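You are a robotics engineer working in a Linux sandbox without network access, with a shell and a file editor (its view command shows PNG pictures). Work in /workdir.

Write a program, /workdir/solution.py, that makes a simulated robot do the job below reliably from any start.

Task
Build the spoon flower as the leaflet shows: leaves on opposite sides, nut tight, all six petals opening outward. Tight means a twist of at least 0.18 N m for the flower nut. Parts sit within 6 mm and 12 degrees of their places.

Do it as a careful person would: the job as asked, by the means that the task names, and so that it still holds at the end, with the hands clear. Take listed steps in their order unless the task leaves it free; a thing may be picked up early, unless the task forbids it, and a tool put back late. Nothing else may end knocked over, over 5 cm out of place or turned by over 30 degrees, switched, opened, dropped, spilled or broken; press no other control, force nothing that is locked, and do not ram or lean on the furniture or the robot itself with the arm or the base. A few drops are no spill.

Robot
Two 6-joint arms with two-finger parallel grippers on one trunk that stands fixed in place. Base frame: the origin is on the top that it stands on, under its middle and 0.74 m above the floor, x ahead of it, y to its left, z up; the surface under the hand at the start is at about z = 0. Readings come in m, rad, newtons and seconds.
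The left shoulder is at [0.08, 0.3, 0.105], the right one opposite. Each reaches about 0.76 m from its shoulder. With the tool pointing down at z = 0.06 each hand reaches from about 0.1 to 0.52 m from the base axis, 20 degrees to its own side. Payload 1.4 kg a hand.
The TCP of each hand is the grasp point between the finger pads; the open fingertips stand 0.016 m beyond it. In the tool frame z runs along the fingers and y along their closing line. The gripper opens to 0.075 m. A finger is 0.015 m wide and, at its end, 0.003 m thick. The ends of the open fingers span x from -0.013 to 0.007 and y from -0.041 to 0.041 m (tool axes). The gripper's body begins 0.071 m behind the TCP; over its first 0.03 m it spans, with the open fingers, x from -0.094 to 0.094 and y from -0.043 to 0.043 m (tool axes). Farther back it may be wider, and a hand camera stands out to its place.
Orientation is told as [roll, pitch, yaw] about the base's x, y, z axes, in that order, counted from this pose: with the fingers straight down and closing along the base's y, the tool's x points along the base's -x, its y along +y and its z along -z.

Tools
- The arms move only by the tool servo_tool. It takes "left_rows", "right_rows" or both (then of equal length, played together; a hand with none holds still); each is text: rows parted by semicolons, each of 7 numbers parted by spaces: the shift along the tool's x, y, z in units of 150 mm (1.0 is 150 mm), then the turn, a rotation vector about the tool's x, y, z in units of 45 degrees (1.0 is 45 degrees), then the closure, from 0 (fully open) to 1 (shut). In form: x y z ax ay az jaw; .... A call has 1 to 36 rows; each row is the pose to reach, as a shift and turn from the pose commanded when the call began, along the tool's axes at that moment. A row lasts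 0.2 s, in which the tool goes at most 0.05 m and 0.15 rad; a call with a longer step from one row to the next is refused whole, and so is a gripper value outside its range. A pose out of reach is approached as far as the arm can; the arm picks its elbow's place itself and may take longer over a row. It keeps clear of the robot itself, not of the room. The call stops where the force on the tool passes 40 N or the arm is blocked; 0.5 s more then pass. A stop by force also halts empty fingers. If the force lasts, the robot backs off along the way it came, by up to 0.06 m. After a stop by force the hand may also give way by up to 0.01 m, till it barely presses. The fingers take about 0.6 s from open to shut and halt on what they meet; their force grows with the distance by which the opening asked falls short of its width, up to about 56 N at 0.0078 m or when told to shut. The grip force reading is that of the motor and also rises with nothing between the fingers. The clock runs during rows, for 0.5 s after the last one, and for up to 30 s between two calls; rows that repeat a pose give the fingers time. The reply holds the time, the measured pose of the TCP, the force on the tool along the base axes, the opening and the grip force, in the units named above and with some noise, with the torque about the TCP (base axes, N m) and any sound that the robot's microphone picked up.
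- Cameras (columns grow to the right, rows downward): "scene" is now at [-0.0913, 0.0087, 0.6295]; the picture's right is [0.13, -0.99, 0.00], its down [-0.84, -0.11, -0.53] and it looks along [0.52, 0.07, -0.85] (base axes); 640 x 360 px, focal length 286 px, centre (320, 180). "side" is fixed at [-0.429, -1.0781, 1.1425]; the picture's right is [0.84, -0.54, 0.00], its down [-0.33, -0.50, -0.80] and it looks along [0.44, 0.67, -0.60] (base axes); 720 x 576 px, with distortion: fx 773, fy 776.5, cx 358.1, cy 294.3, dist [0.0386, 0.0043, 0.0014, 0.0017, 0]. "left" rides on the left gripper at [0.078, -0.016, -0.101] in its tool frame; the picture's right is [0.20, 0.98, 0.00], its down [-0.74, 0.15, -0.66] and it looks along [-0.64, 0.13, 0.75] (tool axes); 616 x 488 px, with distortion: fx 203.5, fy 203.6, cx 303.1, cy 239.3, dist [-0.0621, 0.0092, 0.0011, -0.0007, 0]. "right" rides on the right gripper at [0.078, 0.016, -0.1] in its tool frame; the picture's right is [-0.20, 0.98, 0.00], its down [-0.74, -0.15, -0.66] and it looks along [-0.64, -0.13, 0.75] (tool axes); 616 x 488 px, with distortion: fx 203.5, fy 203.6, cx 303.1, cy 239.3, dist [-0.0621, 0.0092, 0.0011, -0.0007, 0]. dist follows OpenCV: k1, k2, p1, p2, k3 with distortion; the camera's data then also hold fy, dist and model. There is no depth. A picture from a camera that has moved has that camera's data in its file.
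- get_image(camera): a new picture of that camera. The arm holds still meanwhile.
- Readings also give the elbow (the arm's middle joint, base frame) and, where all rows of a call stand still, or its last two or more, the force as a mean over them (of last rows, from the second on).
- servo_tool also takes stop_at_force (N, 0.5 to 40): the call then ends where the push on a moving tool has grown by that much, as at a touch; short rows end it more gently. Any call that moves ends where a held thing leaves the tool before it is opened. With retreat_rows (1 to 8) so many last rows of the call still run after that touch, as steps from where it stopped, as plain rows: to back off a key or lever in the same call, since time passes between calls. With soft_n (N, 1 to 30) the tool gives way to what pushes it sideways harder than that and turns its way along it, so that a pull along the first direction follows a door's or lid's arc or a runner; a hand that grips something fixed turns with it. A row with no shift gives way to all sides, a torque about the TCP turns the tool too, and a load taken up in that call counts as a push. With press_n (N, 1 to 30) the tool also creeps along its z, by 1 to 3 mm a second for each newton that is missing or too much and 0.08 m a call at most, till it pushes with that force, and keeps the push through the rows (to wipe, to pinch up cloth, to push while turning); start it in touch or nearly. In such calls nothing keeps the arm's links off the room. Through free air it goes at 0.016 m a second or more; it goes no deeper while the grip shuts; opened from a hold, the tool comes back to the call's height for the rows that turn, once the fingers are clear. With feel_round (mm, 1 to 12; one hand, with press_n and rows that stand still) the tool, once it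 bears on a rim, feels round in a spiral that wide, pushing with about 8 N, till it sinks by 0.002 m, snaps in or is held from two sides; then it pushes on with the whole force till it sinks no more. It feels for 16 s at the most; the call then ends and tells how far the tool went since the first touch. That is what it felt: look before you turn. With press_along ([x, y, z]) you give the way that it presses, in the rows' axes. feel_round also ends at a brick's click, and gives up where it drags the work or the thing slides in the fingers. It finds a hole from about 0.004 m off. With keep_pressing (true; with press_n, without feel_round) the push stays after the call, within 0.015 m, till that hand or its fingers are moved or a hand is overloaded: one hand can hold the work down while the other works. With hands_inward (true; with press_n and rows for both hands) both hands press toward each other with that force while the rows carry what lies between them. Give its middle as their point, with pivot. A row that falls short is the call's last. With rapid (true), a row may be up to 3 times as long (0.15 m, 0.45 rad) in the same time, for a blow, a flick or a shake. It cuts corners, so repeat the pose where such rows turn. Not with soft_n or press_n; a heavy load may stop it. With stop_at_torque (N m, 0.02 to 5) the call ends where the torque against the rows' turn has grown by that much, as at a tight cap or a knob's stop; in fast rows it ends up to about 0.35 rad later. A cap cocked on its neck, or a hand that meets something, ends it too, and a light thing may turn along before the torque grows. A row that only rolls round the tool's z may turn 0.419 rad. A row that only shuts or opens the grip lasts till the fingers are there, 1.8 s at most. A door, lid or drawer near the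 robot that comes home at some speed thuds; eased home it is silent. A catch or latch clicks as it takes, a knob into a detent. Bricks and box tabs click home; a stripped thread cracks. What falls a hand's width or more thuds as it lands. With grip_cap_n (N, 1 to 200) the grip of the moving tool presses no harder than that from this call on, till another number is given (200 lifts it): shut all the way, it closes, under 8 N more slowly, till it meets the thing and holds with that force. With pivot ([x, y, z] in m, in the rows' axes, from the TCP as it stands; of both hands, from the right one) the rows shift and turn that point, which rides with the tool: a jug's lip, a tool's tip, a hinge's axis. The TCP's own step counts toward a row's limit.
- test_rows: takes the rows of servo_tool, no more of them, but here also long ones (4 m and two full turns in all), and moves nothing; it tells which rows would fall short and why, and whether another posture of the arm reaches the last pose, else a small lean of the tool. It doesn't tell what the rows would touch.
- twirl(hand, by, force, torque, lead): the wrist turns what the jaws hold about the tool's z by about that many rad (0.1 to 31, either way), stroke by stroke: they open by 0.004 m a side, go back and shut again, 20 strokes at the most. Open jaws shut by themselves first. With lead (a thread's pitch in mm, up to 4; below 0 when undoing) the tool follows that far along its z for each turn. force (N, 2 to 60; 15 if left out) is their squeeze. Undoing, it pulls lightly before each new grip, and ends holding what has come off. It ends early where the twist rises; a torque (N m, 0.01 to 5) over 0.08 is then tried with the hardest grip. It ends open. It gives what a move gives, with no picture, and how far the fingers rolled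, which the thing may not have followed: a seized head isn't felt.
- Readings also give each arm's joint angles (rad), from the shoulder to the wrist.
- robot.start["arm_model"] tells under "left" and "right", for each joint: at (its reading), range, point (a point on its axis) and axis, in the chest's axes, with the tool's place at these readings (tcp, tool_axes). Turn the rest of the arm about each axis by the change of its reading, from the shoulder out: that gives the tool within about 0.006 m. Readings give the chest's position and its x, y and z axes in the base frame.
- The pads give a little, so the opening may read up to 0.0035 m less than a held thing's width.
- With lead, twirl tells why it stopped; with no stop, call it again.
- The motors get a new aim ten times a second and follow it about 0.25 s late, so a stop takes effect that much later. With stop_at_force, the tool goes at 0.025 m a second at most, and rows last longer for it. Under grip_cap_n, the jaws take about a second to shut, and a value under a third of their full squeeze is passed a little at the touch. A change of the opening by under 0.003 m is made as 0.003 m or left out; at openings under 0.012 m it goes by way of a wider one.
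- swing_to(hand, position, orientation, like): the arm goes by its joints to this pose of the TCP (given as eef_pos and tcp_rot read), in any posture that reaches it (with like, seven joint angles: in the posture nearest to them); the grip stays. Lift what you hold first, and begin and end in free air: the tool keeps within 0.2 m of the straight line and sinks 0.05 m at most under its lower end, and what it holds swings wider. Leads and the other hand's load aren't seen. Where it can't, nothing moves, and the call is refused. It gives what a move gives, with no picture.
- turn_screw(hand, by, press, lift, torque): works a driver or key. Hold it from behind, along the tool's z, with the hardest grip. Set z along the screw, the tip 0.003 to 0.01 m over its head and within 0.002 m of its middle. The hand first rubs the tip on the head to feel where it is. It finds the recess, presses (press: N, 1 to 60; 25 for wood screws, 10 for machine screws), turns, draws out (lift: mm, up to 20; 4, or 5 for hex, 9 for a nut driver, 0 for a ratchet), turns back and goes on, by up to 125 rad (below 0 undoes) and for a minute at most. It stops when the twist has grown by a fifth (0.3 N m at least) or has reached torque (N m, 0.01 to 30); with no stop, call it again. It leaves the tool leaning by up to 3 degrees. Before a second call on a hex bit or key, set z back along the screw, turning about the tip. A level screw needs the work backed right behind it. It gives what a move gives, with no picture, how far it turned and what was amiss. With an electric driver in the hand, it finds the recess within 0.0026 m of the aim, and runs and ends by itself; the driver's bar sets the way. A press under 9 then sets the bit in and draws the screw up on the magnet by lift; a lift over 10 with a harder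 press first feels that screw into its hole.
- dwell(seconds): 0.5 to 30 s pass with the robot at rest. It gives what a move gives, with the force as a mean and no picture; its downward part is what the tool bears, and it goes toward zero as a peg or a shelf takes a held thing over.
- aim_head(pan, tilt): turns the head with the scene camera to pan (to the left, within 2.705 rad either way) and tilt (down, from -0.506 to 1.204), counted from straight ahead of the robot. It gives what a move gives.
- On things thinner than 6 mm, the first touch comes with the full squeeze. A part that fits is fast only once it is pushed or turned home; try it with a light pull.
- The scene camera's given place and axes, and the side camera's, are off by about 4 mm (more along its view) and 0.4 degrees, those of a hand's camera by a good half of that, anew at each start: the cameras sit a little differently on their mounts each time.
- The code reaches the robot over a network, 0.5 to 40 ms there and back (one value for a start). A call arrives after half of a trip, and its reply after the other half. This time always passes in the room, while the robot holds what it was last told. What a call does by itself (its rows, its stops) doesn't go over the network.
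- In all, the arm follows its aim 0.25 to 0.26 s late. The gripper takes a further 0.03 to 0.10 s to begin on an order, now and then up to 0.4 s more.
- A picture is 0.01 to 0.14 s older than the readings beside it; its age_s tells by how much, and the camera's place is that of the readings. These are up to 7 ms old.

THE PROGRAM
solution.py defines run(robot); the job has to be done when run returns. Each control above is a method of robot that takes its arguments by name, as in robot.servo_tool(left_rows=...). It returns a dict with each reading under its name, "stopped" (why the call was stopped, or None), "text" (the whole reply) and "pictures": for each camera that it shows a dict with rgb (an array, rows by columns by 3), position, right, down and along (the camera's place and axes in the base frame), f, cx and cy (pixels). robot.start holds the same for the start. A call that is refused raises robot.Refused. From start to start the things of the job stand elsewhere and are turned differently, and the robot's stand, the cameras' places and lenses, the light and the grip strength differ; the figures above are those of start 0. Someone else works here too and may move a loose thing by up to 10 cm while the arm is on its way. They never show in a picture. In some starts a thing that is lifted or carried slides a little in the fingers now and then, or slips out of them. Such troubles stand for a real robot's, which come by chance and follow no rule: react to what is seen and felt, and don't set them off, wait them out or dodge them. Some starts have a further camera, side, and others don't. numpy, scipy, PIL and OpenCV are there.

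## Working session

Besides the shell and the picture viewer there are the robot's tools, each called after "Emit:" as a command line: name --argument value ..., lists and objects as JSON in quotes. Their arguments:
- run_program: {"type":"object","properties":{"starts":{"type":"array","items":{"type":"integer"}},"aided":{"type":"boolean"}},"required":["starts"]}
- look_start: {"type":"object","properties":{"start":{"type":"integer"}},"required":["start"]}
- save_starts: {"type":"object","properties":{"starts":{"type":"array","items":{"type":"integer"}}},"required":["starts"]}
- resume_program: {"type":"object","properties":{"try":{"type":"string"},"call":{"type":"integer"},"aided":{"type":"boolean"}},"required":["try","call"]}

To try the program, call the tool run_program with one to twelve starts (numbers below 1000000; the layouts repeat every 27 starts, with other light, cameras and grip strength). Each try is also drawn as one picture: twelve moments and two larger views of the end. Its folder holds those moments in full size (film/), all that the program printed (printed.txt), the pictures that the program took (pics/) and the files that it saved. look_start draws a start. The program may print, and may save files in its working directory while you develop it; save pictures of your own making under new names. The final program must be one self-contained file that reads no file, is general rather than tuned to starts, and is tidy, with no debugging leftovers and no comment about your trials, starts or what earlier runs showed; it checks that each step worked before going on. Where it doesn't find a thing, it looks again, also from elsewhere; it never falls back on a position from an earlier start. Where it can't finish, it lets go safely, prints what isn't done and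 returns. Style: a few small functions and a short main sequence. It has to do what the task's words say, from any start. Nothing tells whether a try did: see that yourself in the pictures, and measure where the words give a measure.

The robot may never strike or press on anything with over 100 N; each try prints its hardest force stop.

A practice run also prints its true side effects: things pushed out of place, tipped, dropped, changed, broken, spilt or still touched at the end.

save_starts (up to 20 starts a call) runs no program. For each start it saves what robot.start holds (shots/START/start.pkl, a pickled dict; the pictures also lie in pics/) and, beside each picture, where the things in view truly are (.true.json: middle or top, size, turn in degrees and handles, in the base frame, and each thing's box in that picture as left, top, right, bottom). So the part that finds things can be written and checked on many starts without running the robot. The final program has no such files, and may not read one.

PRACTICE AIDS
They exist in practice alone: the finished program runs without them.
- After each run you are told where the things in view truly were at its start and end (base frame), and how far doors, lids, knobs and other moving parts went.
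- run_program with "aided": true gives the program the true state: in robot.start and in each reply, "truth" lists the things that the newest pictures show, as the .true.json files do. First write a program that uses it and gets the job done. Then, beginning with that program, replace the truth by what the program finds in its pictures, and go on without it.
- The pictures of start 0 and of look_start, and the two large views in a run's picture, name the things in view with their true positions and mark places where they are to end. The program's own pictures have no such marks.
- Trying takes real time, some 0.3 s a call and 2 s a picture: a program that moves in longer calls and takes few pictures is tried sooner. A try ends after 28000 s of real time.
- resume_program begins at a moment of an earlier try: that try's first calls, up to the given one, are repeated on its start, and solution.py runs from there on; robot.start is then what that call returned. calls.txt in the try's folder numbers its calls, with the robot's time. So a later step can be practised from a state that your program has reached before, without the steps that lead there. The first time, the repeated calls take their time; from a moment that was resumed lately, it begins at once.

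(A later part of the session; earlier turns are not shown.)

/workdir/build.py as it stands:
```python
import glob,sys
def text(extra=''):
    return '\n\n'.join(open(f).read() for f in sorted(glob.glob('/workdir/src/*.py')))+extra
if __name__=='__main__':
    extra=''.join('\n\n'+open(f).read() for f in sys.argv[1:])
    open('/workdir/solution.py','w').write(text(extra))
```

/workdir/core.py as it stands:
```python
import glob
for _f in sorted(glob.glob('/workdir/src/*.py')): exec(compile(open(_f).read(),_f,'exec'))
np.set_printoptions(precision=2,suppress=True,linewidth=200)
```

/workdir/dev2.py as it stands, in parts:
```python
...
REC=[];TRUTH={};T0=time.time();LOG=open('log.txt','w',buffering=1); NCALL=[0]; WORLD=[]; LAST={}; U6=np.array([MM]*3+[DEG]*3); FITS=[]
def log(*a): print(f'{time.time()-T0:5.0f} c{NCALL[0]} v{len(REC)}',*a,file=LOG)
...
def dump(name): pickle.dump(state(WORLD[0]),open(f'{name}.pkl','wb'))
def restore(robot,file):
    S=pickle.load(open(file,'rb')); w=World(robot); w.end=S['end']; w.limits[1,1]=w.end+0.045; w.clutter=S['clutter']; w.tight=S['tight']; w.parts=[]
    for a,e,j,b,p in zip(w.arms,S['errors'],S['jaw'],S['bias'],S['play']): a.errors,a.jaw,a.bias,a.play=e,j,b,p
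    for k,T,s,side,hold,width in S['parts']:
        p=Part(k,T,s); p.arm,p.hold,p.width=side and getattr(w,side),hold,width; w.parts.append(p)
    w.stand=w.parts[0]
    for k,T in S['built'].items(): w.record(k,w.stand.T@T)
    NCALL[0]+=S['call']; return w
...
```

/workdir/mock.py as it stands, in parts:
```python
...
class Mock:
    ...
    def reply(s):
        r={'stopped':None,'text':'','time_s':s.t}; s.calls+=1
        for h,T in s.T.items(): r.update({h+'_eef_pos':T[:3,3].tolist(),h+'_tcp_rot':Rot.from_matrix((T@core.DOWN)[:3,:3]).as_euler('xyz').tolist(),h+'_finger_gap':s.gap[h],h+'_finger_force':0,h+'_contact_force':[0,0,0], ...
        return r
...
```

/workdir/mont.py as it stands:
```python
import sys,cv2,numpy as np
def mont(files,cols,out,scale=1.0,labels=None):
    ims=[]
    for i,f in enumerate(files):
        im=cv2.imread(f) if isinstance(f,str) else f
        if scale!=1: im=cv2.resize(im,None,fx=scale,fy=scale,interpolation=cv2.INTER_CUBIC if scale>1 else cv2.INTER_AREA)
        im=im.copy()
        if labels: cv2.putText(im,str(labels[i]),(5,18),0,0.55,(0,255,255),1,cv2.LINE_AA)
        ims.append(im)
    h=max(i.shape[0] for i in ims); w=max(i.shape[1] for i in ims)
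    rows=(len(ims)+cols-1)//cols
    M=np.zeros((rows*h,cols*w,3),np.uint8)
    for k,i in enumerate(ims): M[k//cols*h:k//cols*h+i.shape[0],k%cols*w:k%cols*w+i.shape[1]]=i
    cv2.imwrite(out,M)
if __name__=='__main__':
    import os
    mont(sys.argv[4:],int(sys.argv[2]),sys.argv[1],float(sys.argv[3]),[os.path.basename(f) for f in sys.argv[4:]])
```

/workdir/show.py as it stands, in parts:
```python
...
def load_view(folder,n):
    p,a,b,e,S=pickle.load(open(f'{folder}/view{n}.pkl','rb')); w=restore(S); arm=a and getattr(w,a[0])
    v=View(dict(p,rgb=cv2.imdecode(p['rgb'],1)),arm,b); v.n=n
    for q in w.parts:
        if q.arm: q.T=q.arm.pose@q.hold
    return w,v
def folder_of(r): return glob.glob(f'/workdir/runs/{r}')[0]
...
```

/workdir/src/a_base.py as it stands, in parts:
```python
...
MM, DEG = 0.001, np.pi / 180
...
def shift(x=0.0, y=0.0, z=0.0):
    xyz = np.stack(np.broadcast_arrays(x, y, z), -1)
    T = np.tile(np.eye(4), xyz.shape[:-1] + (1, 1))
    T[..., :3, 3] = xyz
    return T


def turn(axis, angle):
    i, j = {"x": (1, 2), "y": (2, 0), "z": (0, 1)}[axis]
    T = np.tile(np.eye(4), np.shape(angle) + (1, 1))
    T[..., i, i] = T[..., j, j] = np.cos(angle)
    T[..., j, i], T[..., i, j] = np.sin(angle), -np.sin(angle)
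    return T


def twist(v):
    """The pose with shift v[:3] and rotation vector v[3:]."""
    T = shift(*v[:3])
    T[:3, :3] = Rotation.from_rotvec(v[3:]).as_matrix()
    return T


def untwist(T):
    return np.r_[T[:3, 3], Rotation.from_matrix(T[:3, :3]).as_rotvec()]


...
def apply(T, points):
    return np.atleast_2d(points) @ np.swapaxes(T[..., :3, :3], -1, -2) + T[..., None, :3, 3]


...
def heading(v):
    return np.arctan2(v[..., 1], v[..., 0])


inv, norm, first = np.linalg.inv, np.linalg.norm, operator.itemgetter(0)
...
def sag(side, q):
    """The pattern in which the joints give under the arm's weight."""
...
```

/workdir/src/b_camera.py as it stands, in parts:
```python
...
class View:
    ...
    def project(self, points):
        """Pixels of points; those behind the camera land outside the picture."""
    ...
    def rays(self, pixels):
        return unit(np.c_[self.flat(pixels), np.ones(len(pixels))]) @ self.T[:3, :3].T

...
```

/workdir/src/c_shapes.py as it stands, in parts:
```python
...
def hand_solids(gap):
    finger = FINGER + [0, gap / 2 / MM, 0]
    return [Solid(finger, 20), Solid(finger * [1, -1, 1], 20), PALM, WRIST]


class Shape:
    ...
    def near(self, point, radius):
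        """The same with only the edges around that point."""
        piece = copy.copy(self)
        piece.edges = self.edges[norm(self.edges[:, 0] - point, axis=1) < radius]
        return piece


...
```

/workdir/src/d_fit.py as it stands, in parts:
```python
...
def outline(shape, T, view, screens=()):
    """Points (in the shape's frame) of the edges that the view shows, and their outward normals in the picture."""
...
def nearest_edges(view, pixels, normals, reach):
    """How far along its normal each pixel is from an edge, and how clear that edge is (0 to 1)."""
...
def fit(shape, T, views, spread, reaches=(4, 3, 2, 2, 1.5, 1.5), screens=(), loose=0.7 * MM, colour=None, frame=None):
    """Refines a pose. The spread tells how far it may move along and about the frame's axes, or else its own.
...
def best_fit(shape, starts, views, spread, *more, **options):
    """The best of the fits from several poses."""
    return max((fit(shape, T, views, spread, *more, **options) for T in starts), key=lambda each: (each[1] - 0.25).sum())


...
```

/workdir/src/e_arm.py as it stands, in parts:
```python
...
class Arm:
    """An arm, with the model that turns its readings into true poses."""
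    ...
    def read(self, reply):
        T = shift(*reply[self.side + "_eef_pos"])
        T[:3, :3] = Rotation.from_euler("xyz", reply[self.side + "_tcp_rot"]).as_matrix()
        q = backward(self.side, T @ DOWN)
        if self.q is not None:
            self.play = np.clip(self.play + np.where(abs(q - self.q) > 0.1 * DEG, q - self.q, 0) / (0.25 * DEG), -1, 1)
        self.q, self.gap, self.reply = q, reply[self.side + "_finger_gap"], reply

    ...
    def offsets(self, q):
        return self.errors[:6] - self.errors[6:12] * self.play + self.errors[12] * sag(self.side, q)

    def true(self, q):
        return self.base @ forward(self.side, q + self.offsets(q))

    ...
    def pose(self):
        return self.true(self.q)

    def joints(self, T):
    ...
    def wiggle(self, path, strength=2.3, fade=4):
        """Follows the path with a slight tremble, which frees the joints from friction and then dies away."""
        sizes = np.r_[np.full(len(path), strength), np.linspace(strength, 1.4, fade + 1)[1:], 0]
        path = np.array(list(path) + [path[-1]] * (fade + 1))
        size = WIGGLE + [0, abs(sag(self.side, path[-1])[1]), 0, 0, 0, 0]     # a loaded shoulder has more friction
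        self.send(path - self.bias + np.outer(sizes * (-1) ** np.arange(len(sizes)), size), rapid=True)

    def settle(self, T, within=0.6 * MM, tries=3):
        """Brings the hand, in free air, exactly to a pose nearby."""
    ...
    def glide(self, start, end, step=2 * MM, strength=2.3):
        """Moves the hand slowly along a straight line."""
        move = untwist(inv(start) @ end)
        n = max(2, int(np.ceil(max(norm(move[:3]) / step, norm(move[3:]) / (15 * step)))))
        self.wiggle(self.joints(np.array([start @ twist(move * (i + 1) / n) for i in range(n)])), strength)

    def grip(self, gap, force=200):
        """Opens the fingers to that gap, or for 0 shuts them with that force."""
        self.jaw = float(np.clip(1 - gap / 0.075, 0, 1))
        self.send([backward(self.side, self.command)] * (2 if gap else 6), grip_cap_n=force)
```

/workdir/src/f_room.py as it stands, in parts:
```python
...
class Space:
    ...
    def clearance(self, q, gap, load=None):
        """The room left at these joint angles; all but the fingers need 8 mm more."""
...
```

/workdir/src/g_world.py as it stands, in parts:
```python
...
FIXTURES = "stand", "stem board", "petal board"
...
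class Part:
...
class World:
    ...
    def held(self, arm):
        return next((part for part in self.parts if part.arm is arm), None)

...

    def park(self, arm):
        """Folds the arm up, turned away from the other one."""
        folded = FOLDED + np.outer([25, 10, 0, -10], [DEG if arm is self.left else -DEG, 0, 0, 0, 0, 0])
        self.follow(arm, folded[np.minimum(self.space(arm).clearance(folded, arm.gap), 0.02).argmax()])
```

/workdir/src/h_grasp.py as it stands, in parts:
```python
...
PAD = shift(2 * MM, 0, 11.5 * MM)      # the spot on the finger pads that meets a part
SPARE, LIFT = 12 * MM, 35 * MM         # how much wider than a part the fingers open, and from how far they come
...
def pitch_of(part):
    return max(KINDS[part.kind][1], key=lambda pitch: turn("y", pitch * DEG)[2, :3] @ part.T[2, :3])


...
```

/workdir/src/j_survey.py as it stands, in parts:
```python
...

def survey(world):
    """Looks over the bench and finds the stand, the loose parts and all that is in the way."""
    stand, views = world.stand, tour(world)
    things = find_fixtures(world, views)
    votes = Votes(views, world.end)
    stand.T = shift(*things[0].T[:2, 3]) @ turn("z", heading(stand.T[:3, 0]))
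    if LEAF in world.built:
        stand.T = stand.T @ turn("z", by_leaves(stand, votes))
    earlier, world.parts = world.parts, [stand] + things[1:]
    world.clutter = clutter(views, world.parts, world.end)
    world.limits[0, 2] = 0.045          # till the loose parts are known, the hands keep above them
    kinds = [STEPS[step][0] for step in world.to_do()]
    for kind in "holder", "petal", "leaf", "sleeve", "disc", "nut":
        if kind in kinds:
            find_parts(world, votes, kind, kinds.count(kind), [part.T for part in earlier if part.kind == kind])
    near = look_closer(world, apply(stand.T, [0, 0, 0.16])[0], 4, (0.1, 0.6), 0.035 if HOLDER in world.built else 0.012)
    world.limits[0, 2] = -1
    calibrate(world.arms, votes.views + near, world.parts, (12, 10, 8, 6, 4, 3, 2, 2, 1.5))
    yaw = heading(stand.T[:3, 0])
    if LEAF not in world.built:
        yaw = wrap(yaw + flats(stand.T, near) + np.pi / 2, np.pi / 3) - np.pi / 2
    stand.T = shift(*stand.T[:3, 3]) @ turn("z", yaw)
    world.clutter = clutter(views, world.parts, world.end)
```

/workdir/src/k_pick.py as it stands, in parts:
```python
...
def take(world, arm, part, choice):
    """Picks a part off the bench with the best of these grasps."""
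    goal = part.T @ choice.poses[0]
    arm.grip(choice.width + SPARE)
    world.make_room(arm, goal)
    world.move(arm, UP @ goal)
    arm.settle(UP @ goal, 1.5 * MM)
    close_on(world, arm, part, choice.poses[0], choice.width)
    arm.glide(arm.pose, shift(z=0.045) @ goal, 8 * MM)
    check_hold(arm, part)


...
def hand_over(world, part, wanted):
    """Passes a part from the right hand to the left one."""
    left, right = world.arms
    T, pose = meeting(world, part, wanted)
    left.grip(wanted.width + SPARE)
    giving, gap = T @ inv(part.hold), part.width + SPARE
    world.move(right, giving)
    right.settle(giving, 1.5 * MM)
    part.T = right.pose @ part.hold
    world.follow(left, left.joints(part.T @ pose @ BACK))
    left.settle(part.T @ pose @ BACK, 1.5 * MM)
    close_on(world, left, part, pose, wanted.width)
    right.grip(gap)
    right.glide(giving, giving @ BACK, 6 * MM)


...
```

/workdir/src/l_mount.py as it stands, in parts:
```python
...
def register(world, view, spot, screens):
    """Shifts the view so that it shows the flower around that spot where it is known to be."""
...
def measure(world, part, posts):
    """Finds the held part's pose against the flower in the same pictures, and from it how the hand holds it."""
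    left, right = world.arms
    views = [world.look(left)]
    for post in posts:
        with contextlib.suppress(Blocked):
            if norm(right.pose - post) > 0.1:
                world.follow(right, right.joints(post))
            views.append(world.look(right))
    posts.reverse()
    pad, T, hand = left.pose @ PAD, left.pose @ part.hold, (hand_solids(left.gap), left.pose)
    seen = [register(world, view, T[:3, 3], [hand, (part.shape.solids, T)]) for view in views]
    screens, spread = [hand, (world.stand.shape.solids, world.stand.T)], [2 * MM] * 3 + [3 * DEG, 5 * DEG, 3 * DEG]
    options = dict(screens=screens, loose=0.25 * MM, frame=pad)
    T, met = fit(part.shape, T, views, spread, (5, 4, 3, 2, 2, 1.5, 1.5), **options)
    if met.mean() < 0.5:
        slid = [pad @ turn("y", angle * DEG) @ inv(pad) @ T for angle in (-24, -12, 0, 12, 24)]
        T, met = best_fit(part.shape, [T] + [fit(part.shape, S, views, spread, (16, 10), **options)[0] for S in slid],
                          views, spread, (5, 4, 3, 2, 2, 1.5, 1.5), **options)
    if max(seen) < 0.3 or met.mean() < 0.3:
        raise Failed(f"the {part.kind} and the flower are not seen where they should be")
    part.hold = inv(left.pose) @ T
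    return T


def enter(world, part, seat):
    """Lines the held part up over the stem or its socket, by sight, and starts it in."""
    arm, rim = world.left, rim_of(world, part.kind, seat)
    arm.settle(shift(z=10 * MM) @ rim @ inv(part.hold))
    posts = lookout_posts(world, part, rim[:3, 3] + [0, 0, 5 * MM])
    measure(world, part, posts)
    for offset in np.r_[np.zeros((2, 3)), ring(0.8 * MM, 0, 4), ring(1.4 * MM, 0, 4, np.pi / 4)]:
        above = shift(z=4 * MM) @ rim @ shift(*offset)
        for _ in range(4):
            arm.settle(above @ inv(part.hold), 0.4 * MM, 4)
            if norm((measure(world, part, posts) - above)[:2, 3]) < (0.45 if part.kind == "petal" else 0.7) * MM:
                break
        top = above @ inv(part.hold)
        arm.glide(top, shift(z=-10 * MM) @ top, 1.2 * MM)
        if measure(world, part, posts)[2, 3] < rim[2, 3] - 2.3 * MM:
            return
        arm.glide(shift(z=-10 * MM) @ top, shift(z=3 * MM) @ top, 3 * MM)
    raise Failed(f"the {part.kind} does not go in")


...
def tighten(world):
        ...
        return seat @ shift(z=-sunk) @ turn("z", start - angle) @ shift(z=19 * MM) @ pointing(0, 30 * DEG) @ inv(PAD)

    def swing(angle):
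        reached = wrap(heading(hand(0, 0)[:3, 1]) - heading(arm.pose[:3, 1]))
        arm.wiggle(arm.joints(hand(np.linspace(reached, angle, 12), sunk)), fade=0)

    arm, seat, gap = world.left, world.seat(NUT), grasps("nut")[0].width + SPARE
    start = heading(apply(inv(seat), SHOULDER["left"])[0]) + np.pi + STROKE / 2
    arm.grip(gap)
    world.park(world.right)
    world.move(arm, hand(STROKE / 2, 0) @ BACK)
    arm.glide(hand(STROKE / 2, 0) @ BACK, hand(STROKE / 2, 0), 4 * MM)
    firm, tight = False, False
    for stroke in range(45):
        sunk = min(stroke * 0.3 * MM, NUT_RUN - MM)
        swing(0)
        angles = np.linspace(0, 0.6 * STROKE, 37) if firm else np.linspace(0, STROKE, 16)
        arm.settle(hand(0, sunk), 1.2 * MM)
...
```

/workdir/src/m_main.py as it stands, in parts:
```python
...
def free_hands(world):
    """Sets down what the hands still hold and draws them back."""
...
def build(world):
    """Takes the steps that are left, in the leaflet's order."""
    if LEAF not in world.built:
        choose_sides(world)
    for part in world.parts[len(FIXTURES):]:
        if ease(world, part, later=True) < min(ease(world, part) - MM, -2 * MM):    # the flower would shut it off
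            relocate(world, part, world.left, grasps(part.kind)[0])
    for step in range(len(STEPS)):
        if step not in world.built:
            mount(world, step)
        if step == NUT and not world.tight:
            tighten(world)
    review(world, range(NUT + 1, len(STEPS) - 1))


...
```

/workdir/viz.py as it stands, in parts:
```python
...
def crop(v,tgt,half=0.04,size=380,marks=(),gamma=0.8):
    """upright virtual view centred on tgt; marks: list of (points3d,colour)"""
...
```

```bash
cd /workdir; cat runs/041_start25/log.txt | cut -c1-260; echo; cat runs/041_start1/log.txt | cut -c1-260; cat show.py t4.py data.py
```

```text
   69 c78 v25    fixtures 13
  100 c88 v27    closer [(25, 'l', 0.17), (26, 'r', 0.21)] 14
  104 c88 v27    found holder [0.5] 25
  122 c96 v29    closer [(27, 'r', 0.16), (28, 'l', 0.18)] 9
  131 c104 v31    closer [(29, 'l', 0.16), (30, 'l', 0.21)] 7
  141 c111 v33    closer [(31, 'l', 0.22), (32, 'l', 0.25)] 7
  150 c117 v34    closer [(33, 'l', 0.32)] 7
  157 c124 v36    closer [(34, 'r', 0.3), (35, 'r', 0.32)] 6
  159 c124 v36    found petal [0.58 0.63 0.51] 55
  165 c124 v36    found leaf [0.68 0.66] 6
  182 c133 v38    closer [(36, 'r', 0.17), (37, 'l', 0.22)] 11
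  193 c142 v40    closer [(38, 'r', 0.15), (39, 'l', 0.18)] 9
  204 c149 v42    closer [(40, 'r', 0.13), (41, 'r', 0.16)] 9
  205 c149 v42    found sleeve [0.61 0.68 0.61] 40
  206 c149 v42    found disc [0.69] 1
  212 c149 v42    found nut [0.77] 5
  228 c164 v46    closer [(42, 'l', 0.1), (43, 'l', 0.11), (44, 'r', 0.1), (45, 'l', 0.1)] 16
  238 c164 v46 SURVEY stand [358.49  94.51  -0.42] yaw -92 ho50/1/1 pe58/2/-2 pe63/1/0 pe51/4/2 le68/1/-1 le66/1/-1 sl61/2/0 sl68/2/0 sl61/1/1 di69/1/6 nu77/1/1 235
  242 c164 v46 MOUNT 0 sleeve
  243 c164 v46   take left sleeve [ 83.49 112.18  20.05] tilt 45 rel 45 merit 11.6
  256 c176 v47    closed [64 67] gap 14.9 moved [-0.06  1.8  -0.49  0.16 -0.05  1.45] miss [0.56 0.   1.3 ]
  260 c180 v47   enter [-32.14  -8.51  95.59  48.82   6.85   7.43]
  269 c188 v49    measure [54 56 50 50 66] off [ 0.62 -1.74  8.05  0.07 -0.67  0.19] hold [-0.7  1.6  0.6 -0.2  0.2 -0. ] true-seen [-0.13 -0.41 -1.55] yaw 3.0/128 tilt 0/0.7
  276 c194 v51    measure [55 57 57 55 63] off [ 0.49  1.49  3.37  0.62  0.06 -0.12] hold [ 0.  -0.9  0.   0.4 -0.1 -0.3] true-seen [ 0.33  0.4  -0.87] yaw 3.0/128 tilt 0/0.6
  283 c200 v53    measure [59 60 54 50 56] off [ 0.64  0.42  3.99  3.3  -2.07  0.25] hold [-0.5  1.1  0.3  1.7  2.7 -2.2] true-seen [-0.49 -0.38 -1.45] yaw 3.0/128 tilt 1/3.9
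  290 c206 v55    measure [60 64 43 50 65] off [-0.39  1.05  4.28  1.06  0.24 -0.22] hold [-0.1 -0.8  0.4  0.9  0.2 -0.7] true-seen [-0.63 -0.31 -1.78] yaw 2.0/128 tilt 5/1.1
  293 c209 v57    measure [64 64 44 51 67] off [ 0.24 -0.55  4.1  -0.02 -0.49  0.14] hold [-0.2  0.7 -0.  -0.2  0.4  0. ] true-seen [-1.37 -0.41 -1.6 ] yaw 3.0/128 tilt 6/0.5
  296 c212 v59    measure [59 59 50 60 60] off [ 1.03 -0.1  -6.41  0.17 -0.86  0.07] hold [ 0.2  0.  -0.   0.   0.5 -0.1] true-seen [-0.65 -0.7  -1.08] yaw 3.0/128 tilt 6/0.9
  371 c250 v59 FAILED in lower the sleeve sticks ['lower'] []

   70 c81 v25    fixtures 13
  101 c91 v27    closer [(25, 'r', 0.18), (26, 'l', 0.18)] 15
  105 c91 v27    found holder [0.5] 26
  127 c100 v29    closer [(27, 'l', 0.23), (28, 'r', 0.26)] 12
  136 c107 v31    closer [(29, 'l', 0.2), (30, 'l', 0.22)] 7
  143 c112 v33    closer [(31, 'l', 0.19), (32, 'l', 0.24)] 5
  152 c119 v35    closer [(33, 'r', 0.27), (34, 'r', 0.28)] 7
  162 c127 v37    closer [(35, 'l', 0.28), (36, 'r', 0.4)] 9
  163 c127 v37    found petal [0.66 0.65 0.61 0.6 ] 58
  169 c127 v37    found leaf [0.72 0.71] 6
  186 c135 v39    closer [(37, 'l', 0.17), (38, 'l', 0.17)] 11
  201 c145 v41    closer [(39, 'l', 0.14), (40, 'r', 0.18)] 13
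  203 c145 v41    found sleeve [0.7  0.69 0.65] 34
  203 c145 v41    found disc [0.73] 1
  209 c145 v41    found nut [0.73] 6
  222 c159 v45    closer [(41, 'l', 0.1), (42, 'l', 0.11), (43, 'l', 0.11), (44, 'l', 0.12)] 13
  233 c159 v45 SURVEY stand [358.25 295.53  -0.13] yaw -87 ho50/1/1 pe66/1/-0 pe65/1/1 pe61/1/1 pe60/2/0 le72/2/2 le71/2/-0 sl70/1/1 sl69/1/0 sl65/2/1 di73/2/6 nu73/1/0 229
  234 c159 v45   better place left 1
  234 c159 v45   take left petal [479.89 333.34   3.52] tilt 37 rel 96 merit 7.0
  237 c160 v45 STOP servo_tool stopped in row 2 (left hand): the held thing left the tool; the commanded pose is now the measured one {'left_contact_force': [-2.2, 1.6, -2.8], 'left_mean force': [-2.17, 1.58, -0.59], 'left_wrist_torque': [-0.26, 0.01, -0.02], 
  238 c161 v45 FAILED in take the left arm stopped: stopped in row 2 (left hand): the held thing left the tool; the commanded pose is now the measured one ['take', 'grip', 'send'] [31 30 25 24 25 26 23 24]
"""overlay the world's belief on recorded views: show.py RUN first last [half] [cols]; each view is drawn with the state recorded at the following view"""
from data import *
from viz import crop
from mont import mont
import sys
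def load_view(folder,n):
    p,a,b,e,S=pickle.load(open(f'{folder}/view{n}.pkl','rb')); w=restore(S); arm=a and getattr(w,a[0])
    v=View(dict(p,rgb=cv2.imdecode(p['rgb'],1)),arm,b); v.n=n
    for q in w.parts:
        if q.arm: q.T=q.arm.pose@q.hold
    return w,v
def folder_of(r): return glob.glob(f'/workdir/runs/{r}')[0]
if __name__=='__main__':
    f=folder_of(sys.argv[1]); half=float(sys.argv[4]) if len(sys.argv)>4 else 0.03; I=[];L=[]
    for n in range(int(sys.argv[2]),int(sys.argv[3])+1):
        w,v=load_view(f,n); held=[p for p in w.parts if p.arm]
        c=held[0].middle if held and held[0].kind!='petal' else apply(held[0].T,[0,0,0.02])[0] if held else apply(w.stand.T,[0,0,0.17])[0]
        I.append(crop(v,c,half,300,[(apply(p.T,outline(p.shape,p.T,v)[0]),(0,0,255) if p.arm else (0,255,0)) for p in w.parts if p.arm or p is w.stand])); L.append(f'{n} {v.arm.side} {norm(v.eye-c):.2f}')
    mont(I,int(sys.argv[5]) if len(sys.argv)>5 else 4,'/workdir/v/a.png',1,L)
"""petal finding on the tour views of a run"""
from show import *
f=folder_of(sys.argv[1]); S=pickle.load(open(f+'/survey0.pkl','rb')); w=world(); w.end=S['end']; V=[]
for n in range(1,25):
    p,a,b,e=pickle.load(open(f'{f}/view{n}.pkl','rb'))[:4]; arm=getattr(w,a[0]); arm.play,arm.gap=a[1:]; V.append(View(dict(p,rgb=cv2.imdecode(p['rgb'],1)),arm,b))
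things=find_fixtures(w,V); Q=Votes(V,w.end); P=Q.peaks('petal',40); TT=[t for t in S['truth'] if t['name']=='spoon petal']
st=[t for t in S['truth'] if t['name']=='flower stand']; off=things[0].T[:3,3]-st[0]['centre']; off[2]=0; I=[];L=[]
for t in TT:
    k,T=truth_pose(t); T=shift(*off)@T; c=apply(T,[0.024,0,0.05])[0]; d=norm((P-c)[:,:2],axis=1); i=d.argmin(); part=examine(Q,'petal',P[i]); vs=Q.nearest(c)
    F,met=fit(SHAPES[k],T,vs,[8*MM]*3+[10*DEG]*3,(5,4,3,2,2,1.5),loose=1.2*MM)
    print(t['centre'],t['tilt'],'peak',i,round(d[i]/MM),'score',round(part.score,2),'err',round(norm(part.middle-off-t['centre'])/MM),'at truth',round(met.mean(),2),[round(float(norm(v.eye-c)),2) for v in vs[:4]],[round(float(guess(Q,'petal',p,P[i],y)[1]),2) for p in (58,-130) for y in (0,3)])
    for v in vs[:3]: I.append(crop(v,c,0.06,200)); L.append('')
    for v in vs[:3]:
        u=copy.copy(v); u.rgb=np.uint8([(200,200,200),(200,150,90),(0,160,0),(255,120,0),(255,255,0),(40,40,255),(0,0,0)])[v.colours]; I.append(crop(u,c,0.06,200)); L.append('')
mont(I,6,f'v/{sys.argv[2]}.png',1,L)
"""offline replay of survey records"""
from core import *
import pickle,glob,os,time
NAME={'stem sleeve':'sleeve','spoon leaf':'leaf','petal holder':'holder','centre disc':'disc','flower nut':'nut','spoon petal':'petal'}
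def truth_pose(t):
    k=NAME[t['name']]; return k,shift(*t['centre'])@turn('z',t['yaw']*DEG)@turn('y',t['tilt']*DEG)@shift(*-SHAPES[k].middle)
def world():
    w=World.__new__(World); w.robot=None; w.arms=[]
    for side in('left','right'):
        a=Arm.__new__(Arm); a.side=side; a.errors,a.play,a.gap,a.bias=ERROR_MEAN.copy(),np.zeros(6),0.075,np.zeros(6); a.q=FOLDED+[0.4 if side=='left' else -0.4,0,0,0,0,0]; w.arms.append(a)
    w.left,w.right=w.arms; w.parts=[]; w.stand=None; w.limits=np.array([[-0.35,-0.8,-1],[0.9,0.9,2]]); w.clutter=np.array([[0,0,-1.]]); return w
def load(s,cal=True):
    f=sorted(glob.glob(f'/workdir/runs/*_start{s}/survey.pkl'))[-1]; rec,truth,end=pickle.load(open(f,'rb')); w=world(); w.end=end; w.limits[1,1]=end+0.045; V=[]
    for p,a,b in rec:
        arm=None
        if a: arm=getattr(w,a[0]); arm.play,arm.gap=a[1:]
        V.append(View(dict(p,rgb=cv2.imdecode(p['rgb'],1)),arm,b))
    w.scene=V.pop(0); w.ages=[p.get('age_s') for p,a,b in rec[1:]]
    return w,V,truth
def kind(t): return NAME.get(t['name'],t['name'].replace(' parts','').replace('flower ',''))
def calibrated(s):
    """cached: views calibrated on stand and boards"""
    w,V,truth=load(s); f=f'/tmp/cal{s}.pkl'
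    if not os.path.exists(f):
        FLAT=np.array([0.03,0.03,1e-4,1e-4,1e-4,0.2]); Q=Votes(V,w.end); things=[]
        for k in('stand','stem board','petal board'):
            G=[guess(Q,k,0,p,0) for p in Q.peaks(k) if all(norm((p-t.middle)[:2])>0.1 for t in things)]; T,m=max(G,key=lambda g:g[1]); T[2,3]=0
            p=Part(k,T); p.spread=FLAT; things.append(p)
        calibrate(w.arms,V,things,(50,40,30,24,18,12,8,6,4,3,2,2,1.5))
        pickle.dump(([a.errors for a in w.arms],[v.noise for v in V],[(p.kind,p.T) for p in things]),open(f,'wb'))
    E,N,P=pickle.load(open(f,'rb'))
    for a,e in zip(w.arms,E): a.errors=e
    for v,n in zip(V,N): v.noise=n; v.place()
    w.parts=[Part(*p) for p in P]; w.stand=w.parts[0]
    return w,V,truth
def ortho(V,P,far=0.5):
    S=[]
    for v in V:
        px=v.project(P); im=sample(v.rgb,px).astype(np.float16); im[~v.shows(px)|(norm(P-v.eye,axis=-1)>far)]=np.nan; S.append(im)
    S=np.sort(np.array(S),0); n=(S[...,:1]==S[...,:1]).sum(0); return np.nan_to_num(np.take_along_axis(S,(n//2)[None].clip(max=len(S)-1),0)[0])[...,::-1].astype(np.uint8)
def run(folder,state='survey0',upto=999):
    """world (from a state dump) and views of a run folder"""
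    folder=glob.glob(f'/workdir/runs/{folder}*')[0] if not os.path.isdir(f'/workdir/runs/{folder}') else f'/workdir/runs/{folder}'
    w=world(); V=[]; w.built=[]; S=None
    if os.path.exists(f'{folder}/{state}.pkl'):
        S=pickle.load(open(f'{folder}/{state}.pkl','rb')); w.end=S['end']; w.limits[1,1]=w.end+0.045; w.clutter=S['clutter']; w.built=S['built']; w.truth=S['truth']
        w.parts=[Part(k,T,s) for k,T,s,*_ in S['parts']]; w.stand=w.parts[0]
        for a,e in zip(w.arms,S['errors']): a.errors=e
    for n in range(upto):
        f=f'{folder}/view{n}.pkl'
        if not os.path.exists(f): break
        V.append(view(w,f,S is None)); V[-1].n=n
    return w,V
def view(w,f,own=False):
    p,a,b,e=pickle.load(open(f,'rb'))[:4]; arm=None
    if a:
        arm=getattr(w,a[0]); arm.play,arm.gap=a[1:]
        if own: arm.errors=e
    return View(dict(p,rgb=cv2.imdecode(p['rgb'],1)),arm,b)
def restore(file):
    """offline world from a full state dump"""
    S=pickle.load(open(file,'rb')) if isinstance(file,str) else file; w=world(); w.built={}; w.end=S['end']; w.limits[1,1]=w.end+0.045; w.tight=S['tight']; w.truth=S['truth']
    if S['clutter'] is not None: w.clutter=S['clutter']
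    for a,*x in zip(w.arms,S['errors'],S['jaw'],S['bias'],S['play'],S['q'],S['gap']): a.errors,a.jaw,a.bias,a.play,a.q,a.gap=x
    for k,T,s,side,hold,width in S['parts']:
        p=Part(k,T,s); p.arm,p.hold,p.width=side and getattr(w,side),hold,width; w.parts.append(p)
    if w.parts: w.stand=w.parts[0]
    for k,T in S['built'].items(): w.record(k,w.stand.T@T)
    return w
```

View /workdir/start0/pics/000_side.png

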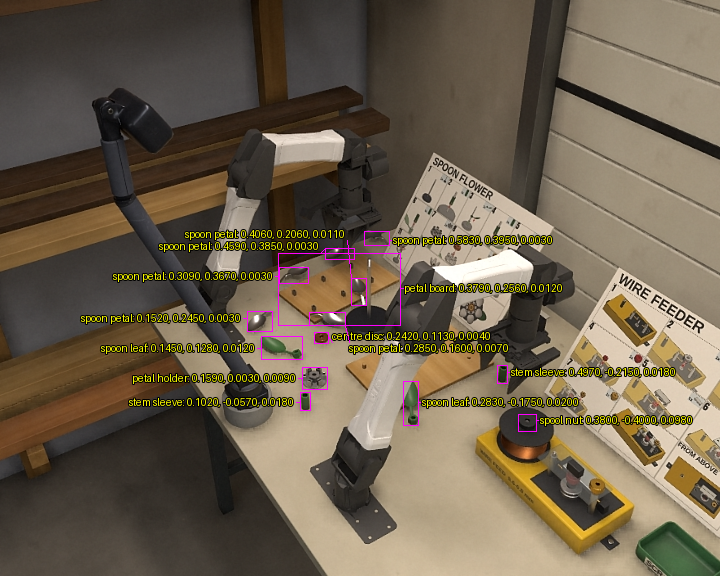

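```bash
cd /workdir; cat truth.py; cat core.py; cat viz.py; cat mont.py; ls shots/25 shots/25/pics; ls runs | tail -30
```

```text
import json,glob,sys
def things(s):
    T={}
    for f in sorted(glob.glob(f'/workdir/shots/{s}/pics/*.true.json')):
        for t in json.load(open(f))['things']:
            T[(t['name'],tuple(t['centre']))]=t
    return sorted(T.values(),key=lambda t:t['name'])
if __name__=='__main__':
  for s in sys.argv[1:]:
    print('--',s)
    for t in things(s):
        print('  %-13s'%t['name'],t['centre'],'yaw',t['yaw'],'tilt',t['tilt'],{k:v for k,v in t.items() if k not in('name','centre','yaw','tilt','box','size','foot_top_z')} or '')
import glob
for _f in sorted(glob.glob('/workdir/src/*.py')): exec(compile(open(_f).read(),_f,'exec'))
np.set_printoptions(precision=2,suppress=True,linewidth=200)
from core import *
from mont import mont
def crop(v,tgt,half=0.04,size=380,marks=(),gamma=0.8):
    """upright virtual view centred on tgt; marks: list of (points3d,colour)"""
    tgt=np.array(tgt,float); z=unit(tgt-v.eye); dist=norm(tgt-v.eye); x=unit(np.cross(z,[0,0,1.])); y=np.cross(z,x)
    u=(np.arange(size)-size/2+.5)/(size/2)*half; U,W=np.meshgrid(u,u)
    px=v.project(tgt+U[...,None]*x+W[...,None]*y).astype(np.float32)
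    im=cv2.remap(np.ascontiguousarray(v.rgb[:,:,::-1]),px[...,0],px[...,1],cv2.INTER_CUBIC); im=(255*(im/255.)**gamma).astype(np.uint8)
    for P,c in marks:
        d=np.atleast_2d(P)-v.eye; s=dist/(d@z); a=((d@x)*s/half*size/2+size/2-.5); b=((d@y)*s/half*size/2+size/2-.5)
        for i,j in zip(a,b):
            if abs(i)<1e4 and abs(j)<1e4: cv2.circle(im,(int(i*16),int(j*16)),14,c,-1,cv2.LINE_AA,4)
    return im
def over(v,shape,T,half=0.04,size=380,tgt=None,screens=()):
    tgt=apply(T,shape.points.mean(0))[0] if tgt is None else tgt
    return crop(v,tgt,half,size,[(apply(T,outline(shape,T,v,screens)[0]),(0,0,255))])
import sys,cv2,numpy as np
def mont(files,cols,out,scale=1.0,labels=None):
    ims=[]
    for i,f in enumerate(files):
        im=cv2.imread(f) if isinstance(f,str) else f
        if scale!=1: im=cv2.resize(im,None,fx=scale,fy=scale,interpolation=cv2.INTER_CUBIC if scale>1 else cv2.INTER_AREA)
        im=im.copy()
        if labels: cv2.putText(im,str(labels[i]),(5,18),0,0.55,(0,255,255),1,cv2.LINE_AA)
        ims.append(im)
    h=max(i.shape[0] for i in ims); w=max(i.shape[1] for i in ims)
    rows=(len(ims)+cols-1)//cols
    M=np.zeros((rows*h,cols*w,3),np.uint8)
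    for k,i in enumerate(ims): M[k//cols*h:k//cols*h+i.shape[0],k%cols*w:k%cols*w+i.shape[1]]=i
    cv2.imwrite(out,M)
if __name__=='__main__':
    import os
    mont(sys.argv[4:],int(sys.argv[2]),sys.argv[1],float(sys.argv[3]),[os.path.basename(f) for f in sys.argv[4:]])
shots/25:
pics
start.pkl

shots/25/pics:
000_left.json
000_left.png
000_left.true.json
000_right.json
000_right.png
000_right.true.json
000_scene.json
000_scene.png
000_scene.true.json
000_side.json
000_side.png
000_side.true.json
025_start25
026_start25
027_start25
028_start25
029_start25
030_start25
031_start25
032_start25
033_start25
034_start25
035_start25
036_start25
037_start2
037_start5
038_start11
038_start14
038_start19
038_start2
038_start22
038_start24
038_start5
038_start7
039_start17
039_start3
039_start5
039_start6
040_start1
040_start25
041_start1
041_start25
```

```bash
cd /workdir; export OMP_NUM_THREADS=1; python3 show.py 041_start25 47 58 0.035 4
```

```text
(no output)
```

View /workdir/v/a.png

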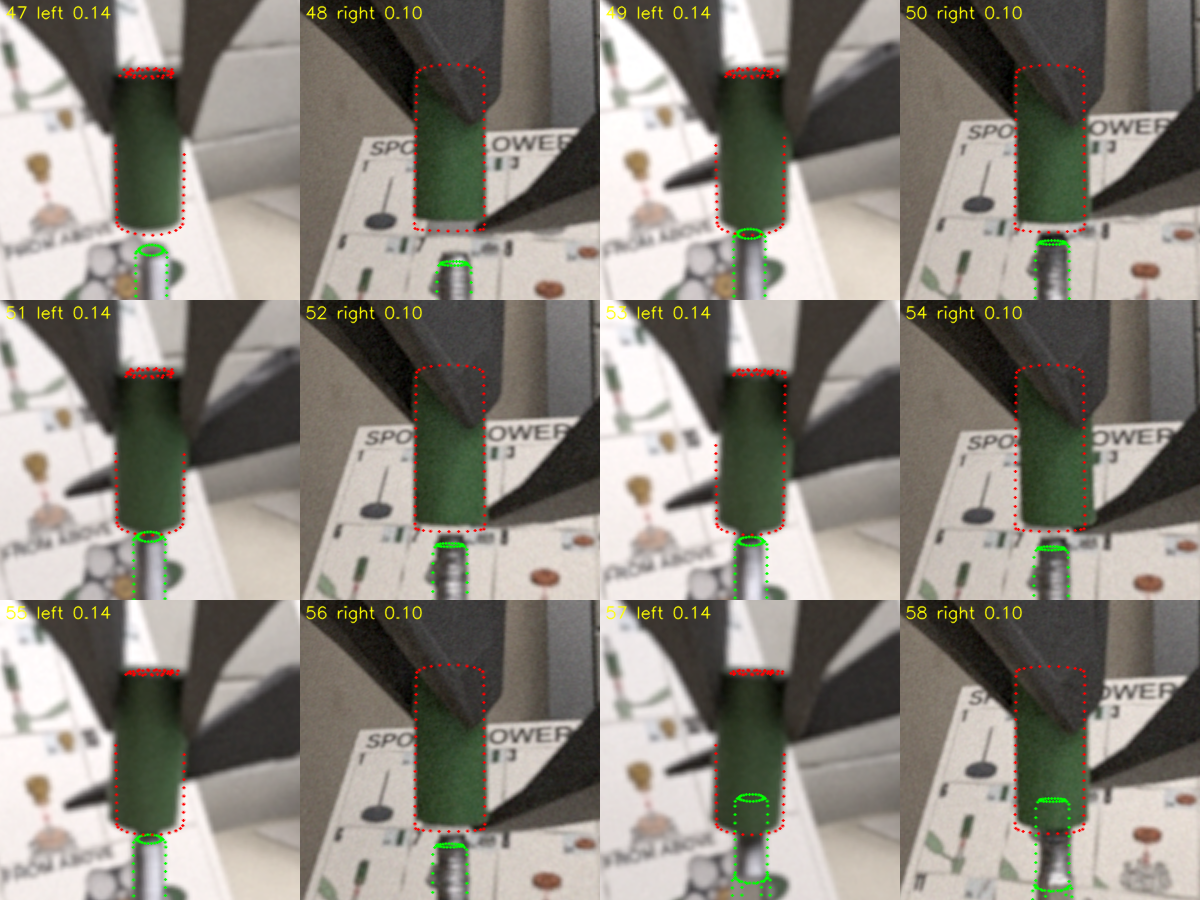

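```bash
cd /workdir; export OMP_NUM_THREADS=1; cat > t5.py <<'E'
from show import *
f=folder_of('041_start25'); I=[];L=[]
for n in (49,51,53,55,57):
    w,a=load_view(f,n); w2,b=load_view(f,n+1); part=w.held(w.left); left=w.left
    views=[a,b]; pad,T,hand=left.pose@PAD,left.pose@part.hold,(hand_solids(left.gap),left.pose)
    seen=[register(w,v,T[:3,3],[hand,(part.shape.solids,T)]) for v in views]
    screens,spread=[hand,(w.stand.shape.solids,w.stand.T)],[2*MM]*3+[3*DEG,5*DEG,3*DEG]
    F,met=fit(part.shape,T,views,spread,(5,4,3,2,2,1.5,1.5),screens=screens,loose=0.25*MM,frame=pad)
    print(n,np.round(seen,2),met.mean().round(2),untwist(inv(T)@F)/np.repeat([MM,DEG],3),len(met))
    for v in views:
        P,N=outline(part.shape,F,v,screens); P=apply(F,P); px=v.project(P); miss,clear=nearest_edges(v,px,N,3)
        E=v.eye+v.rays(px+N*miss[:,None])*norm(P-v.eye,axis=1)[:,None]
        I.append(crop(v,apply(F,[0,0,0.012])[0],0.03,300,[(P,(0,0,255)),(E,(255,255,0)),(apply(w.stand.T,outline(w.stand.shape,w.stand.T,v)[0]),(0,255,0))])); L.append(n)
mont(I,4,'v/a.png',1,L)
E
python3 t5.py
```

```text
49 [0.57 0.57] 0.63 [-0.24  1.11 -0.04  0.5   0.17 -0.06] 106
51 [0.6  0.54] 0.56 [ 0.59  0.27  0.12  3.26 -2.07  0.36] 106
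53 [0.64 0.5 ] 0.65 [-0.53  1.27 -0.25  1.15  0.06 -0.21] 101
55 [0.64 0.51] 0.67 [ 0.23 -0.68  0.16 -0.06 -0.43  0.13] 102
57 [0.59 0.6 ] 0.6 [ 0.37  0.06 -0.13  0.19 -0.48  0.05] 101
```

View /workdir/v/a.png

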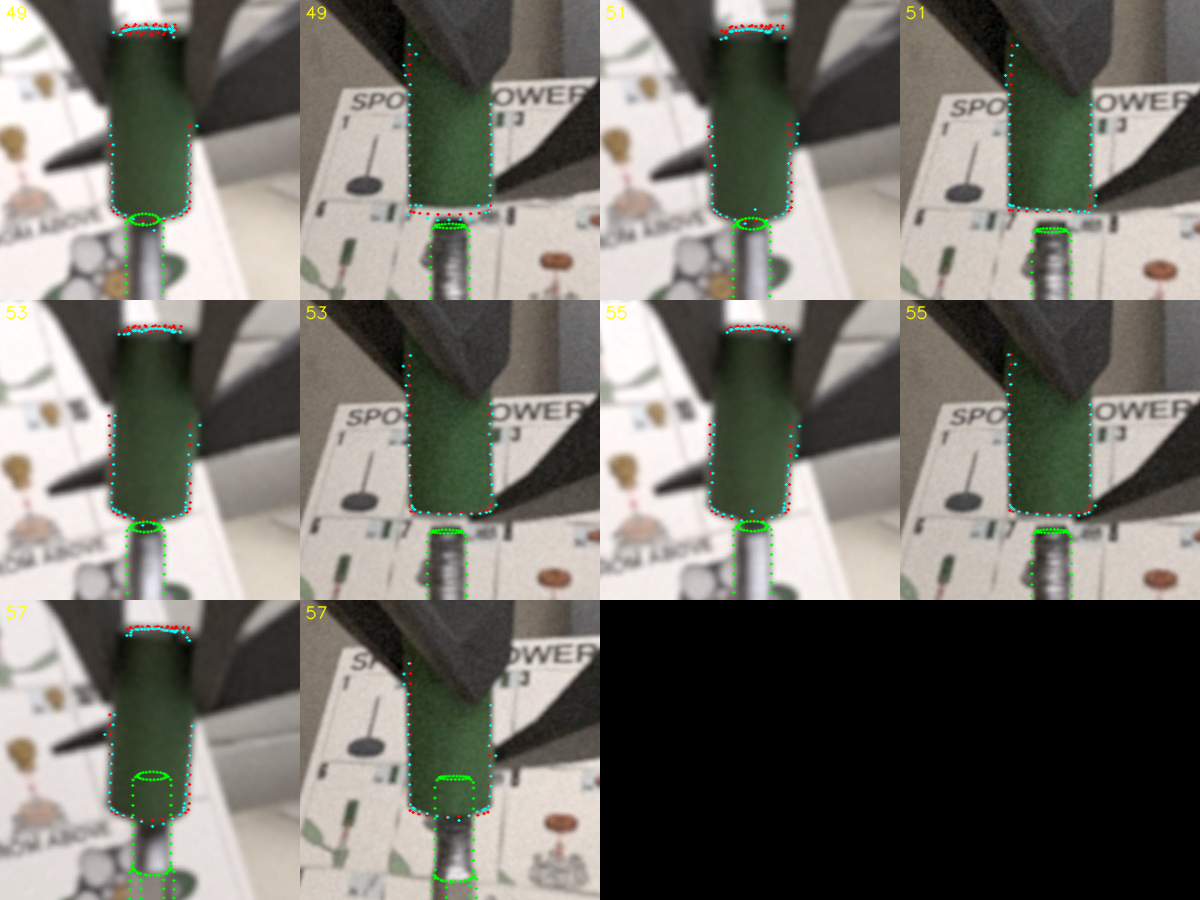

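```bash
cd /workdir; cp -r src old/src_v4; python3 - <<'E'
import re
def sub(f,a,b,n=1):
    s=open(f).read(); assert s.count(a)>=1,(f,a); assert n!=1 or s.count(a)==1,(f,a,s.count(a)); open(f,'w').write(s.replace(a,b))
sub('src/e_arm.py',"return self.errors[:6] - self.errors[6:12] * self.play + self.errors[12] * sag(self.side, q)","return self.errors[:6] + self.errors[12] * sag(self.side, q)")
sub('src/e_arm.py',"        return self.true(self.q)\n","        return self.true(self.q - self.errors[6:12] * self.play)\n")
sub('src/e_arm.py',"np.arange(len(sizes)), size), rapid=True)\n","np.arange(len(sizes)), size), rapid=True)\n        self.play = np.zeros(6)\n")
sub('src/g_world.py','''    def park(self, arm):''','''    def open(self, arm, gap):
        """Sets the empty fingers to that gap, if need be after drawing back from what is near."""
        space = self.space(arm)
        if min(space.clearance(arm.q, each) for each in np.linspace(arm.gap, gap, 8)) < 3 * MM:
            self.park(arm)
        arm.grip(gap)

    def park(self, arm):''')
sub('src/k_pick.py',"    arm.grip(choice.width + SPARE)\n","    world.open(arm, choice.width + SPARE)\n")
sub('src/k_pick.py',"    left.grip(wanted.width + SPARE)\n","    world.open(left, wanted.width + SPARE)\n")
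sub('src/l_mount.py',"    arm.grip(gap)\n    world.park(world.right)","    world.open(arm, gap)\n    world.park(world.right)")
sub('src/l_mount.py','''    screens, spread = [hand, (world.stand.shape.solids, world.stand.T)], [2 * MM] * 3 + [3 * DEG, 5 * DEG, 3 * DEG]
    options = dict(screens=screens, loose=0.25 * MM, frame=pad)
    T, met = fit(part.shape, T, views, spread, (5, 4, 3, 2, 2, 1.5, 1.5), **options)
    if met.mean() < 0.5:
        slid = [pad @ turn("y", angle * DEG) @ inv(pad) @ T for angle in (-24, -12, 0, 12, 24)]
        T, met = best_fit(part.shape, [T] + [fit(part.shape, S, views, spread, (16, 10), **options)[0] for S in slid],
                          views, spread, (5, 4, 3, 2, 2, 1.5, 1.5), **options)
''','''    options = dict(screens=[hand, (world.stand.shape.solids, world.stand.T)], loose=0.25 * MM, frame=pad)
    fine, turns = (5, 4, 3, 2, 2, 1.5, 1.5), np.array([2, 4, 2] if part.kind == "petal" else [0.01] * 3) * DEG
    T, met = fit(part.shape, T, views, np.r_[[2 * MM] * 3, turns], fine, **options)
    if met.mean() < 0.5:        # it may have slid or swung between the pads
        spread = np.r_[4 * MM, 2 * MM, 4 * MM, turns + [0, 5 * DEG, 0]]
        starts = [pad @ turn("y", angle * DEG) @ inv(pad) @ T for angle in (-24, -12, 0, 12, 24)]
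        slid = best_fit(part.shape, [fit(part.shape, S, views, spread, (16, 10), **options)[0] for S in starts] + [T],
                        views, spread, fine, **options)
        T, met = slid if slid[1].mean() > met.mean() + 0.06 else (T, met)
''')
sub('src/l_mount.py',"above = shift(z=4 * MM) @ rim @ shift(*offset)","above = shift(z=5 * MM) @ rim @ shift(*offset)")
sub('src/l_mount.py',"arm.glide(top, shift(z=-10 * MM) @ top, 1.2 * MM)","arm.glide(top, shift(z=-11 * MM) @ top, 1.2 * MM)")
sub('src/l_mount.py',"arm.glide(shift(z=-10 * MM) @ top, shift(z=3 * MM) @ top, 3 * MM)","arm.glide(shift(z=-11 * MM) @ top, shift(z=3 * MM) @ top, 3 * MM)")
sub('src/j_survey.py','''def survey(world):''','''def level(part):
    """Takes a part that seems nearly to lie as it would on level ground to do just that."""
    up = turn("y", pitch_of(part) * DEG)[2, :3]
    lean = np.cross(up, part.T[2, :3])
    if norm(lean) * np.ptp(part.shape.points, axis=0).max() < 4 * MM:
        part.T = part.T @ shift(*part.shape.middle) @ twist(np.r_[0, 0, 0, -lean]) @ shift(*-part.shape.middle)


def survey(world):''')
sub('src/j_survey.py','''    yaw = heading(stand.T[:3, 0])
''','''    for part in world.parts[len(FIXTURES):]:
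        level(part)
    yaw = heading(stand.T[:3, 0])
''')
E
cat >> dev2.py <<'E'
_glide=Arm.glide
def _ghook(s,start,end,*a,**k):
    _glide(s,start,end,*a,**k)
    if sys._getframe(1).f_code.co_name in('lower',): log('     glide z',round(end[2,3]/MM),'lag',(s.pose-end)[:3,3]/MM,'F',s.reply[s.side+'_contact_force'])
Arm.glide=_ghook
E
cat > t6.py <<'E'
from data import *
for k,p in (('disc',0),('petal',58),('sleeve',90)):
    T=turn('z',1.)@turn('x',0.04)@turn('y',p*DEG+0.02); P=Part(k,T); level(P); print(P.T[2,:3],turn('y',p*DEG)[2,:3])
E
python3 t6.py; cat > x1.py <<'E'
def run(robot):
    world=restore(robot,'/workdir/runs/041_start25/survey0.pkl')
    try:
        build(world); free_hands(world); print('done')
    except Failed as e: print('Trouble',e); dump('end')
    print(round(time.time()-T0),len(REC))
E
python3 build.py dev2.py x1.py; sed -n 160,168p runs/041_start25/calls.txt | cut -c1-150
```

```text
[-0.04  0.08  1.  ] [-0.  0.  1.]
[-0.87  0.08  0.49] [-0.85  0.    0.53]
[-1.    0.08 -0.04] [-1.  0.  0.]
160 431.4 s get_image
161 437.5 s servo_tool
162 439.2 s servo_tool
163 443.2 s servo_tool
164 443.2 s get_image
165 459.9 s servo_tool
166 464.0 s servo_tool
167 468.5 s servo_tool
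168 470.4 s servo_tool
```

```bash
cd /workdir; sed -i 's/twist(np.r_\[0, 0, 0, -lean\])/twist(np.r_[0, 0, 0, lean])/' src/j_survey.py; python3 t6.py; cat > x1.py <<'E'
def run(robot):
    world=restore(robot,'/workdir/runs/041_start25/survey0.pkl')
    for p in world.parts[3:]: level(p)
    try:
        build(world); free_hands(world); print('done')
    except Failed as e: print('Trouble',e); dump('end')
    print(round(time.time()-T0),len(REC))
E
python3 build.py dev2.py x1.py
```

```text
[-0.  0.  1.] [-0.  0.  1.]
[-0.85  0.    0.53] [-0.85  0.    0.53]
[-1.  0. -0.] [-1.  0.  0.]
```

Emit:
resume_program --try "041_start25" --call 163 --aided true

```text
start 25: the program ran to its end; ended at 823 s after 147 calls; force stops 0; side effects: none; picture: runs/042_start25/film.png
truly, at the start (base frame, m): stem sleeve middle [0.086, 0.112, 0.018], turned 22.0 degrees; stem sleeve middle [0.141, 0.072, 0.018], turned -142.0 degrees; stem sleeve middle [0.304, -0.023, 0.028], turned 31.0 degrees; spoon leaf middle [0.197, 0.145, 0.012], turned 96.0 degrees; spoon leaf middle [0.434, -0.151, 0.022], turned 9.0 degrees; petal holder middle [0.315, -0.252, 0.009], turned -32.0 degrees; centre disc middle [0.519, -0.215, 0.004], turned -156.0 degrees; spoon petal middle [0.496, 0.159, 0.003], turned -26.0 degrees; spoon petal middle [0.246, 0.361, 0.007], turned 100.0 degrees; spoon petal middle [0.519, 0.287, 0.004], turned 118.0 degrees; spoon petal middle [0.389, 0.23, 0.011], turned 91.0 degrees; spoon petal middle [0.431, 0.383, 0.003], turned 166.0 degrees; spoon petal middle [0.452, 0.284, 0.013], turned -15.0 degrees; flower nut middle [0.462, 0.095, 0.013], turned -166.0 degrees; spool nut middle [0.38, -0.4, 0.098], turned -90.0 degrees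; petal board middle [0.37, 0.28, 0.012], turned -90.0 degrees
truly, at the end (base frame, m): stem sleeve middle [0.36, 0.095, 0.038], turned 9.0 degrees; stem sleeve middle [0.141, 0.072, 0.018], turned -142.0 degrees; stem sleeve middle [0.304, -0.023, 0.028], turned 31.0 degrees; spoon leaf middle [0.197, 0.145, 0.012], turned 96.0 degrees; spoon leaf middle [0.361, 0.056, 0.078], turned -88.0 degrees; petal holder middle [0.315, -0.252, 0.009], turned -32.0 degrees; centre disc middle [0.519, -0.215, 0.004], turned -156.0 degrees; spoon petal middle [0.496, 0.159, 0.003], turned -26.0 degrees; spoon petal middle [0.246, 0.361, 0.007], turned 100.0 degrees; spoon petal middle [0.519, 0.287, 0.004], turned 118.0 degrees; spoon petal middle [0.389, 0.23, 0.011], turned 91.0 degrees; spoon petal middle [0.431, 0.383, 0.003], turned 166.0 degrees; spoon petal middle [0.452, 0.284, 0.013], turned -15.0 degrees; flower nut middle [0.462, 0.095, 0.013], turned -166.0 degrees; flower stand middle [0.36, 0.095, 0.095], turned -90.0 degrees; stem parts board middle [0.363, -0.072, 0.011], turned -92.0 degrees
Trouble the leaf is not in its place
298 18
```

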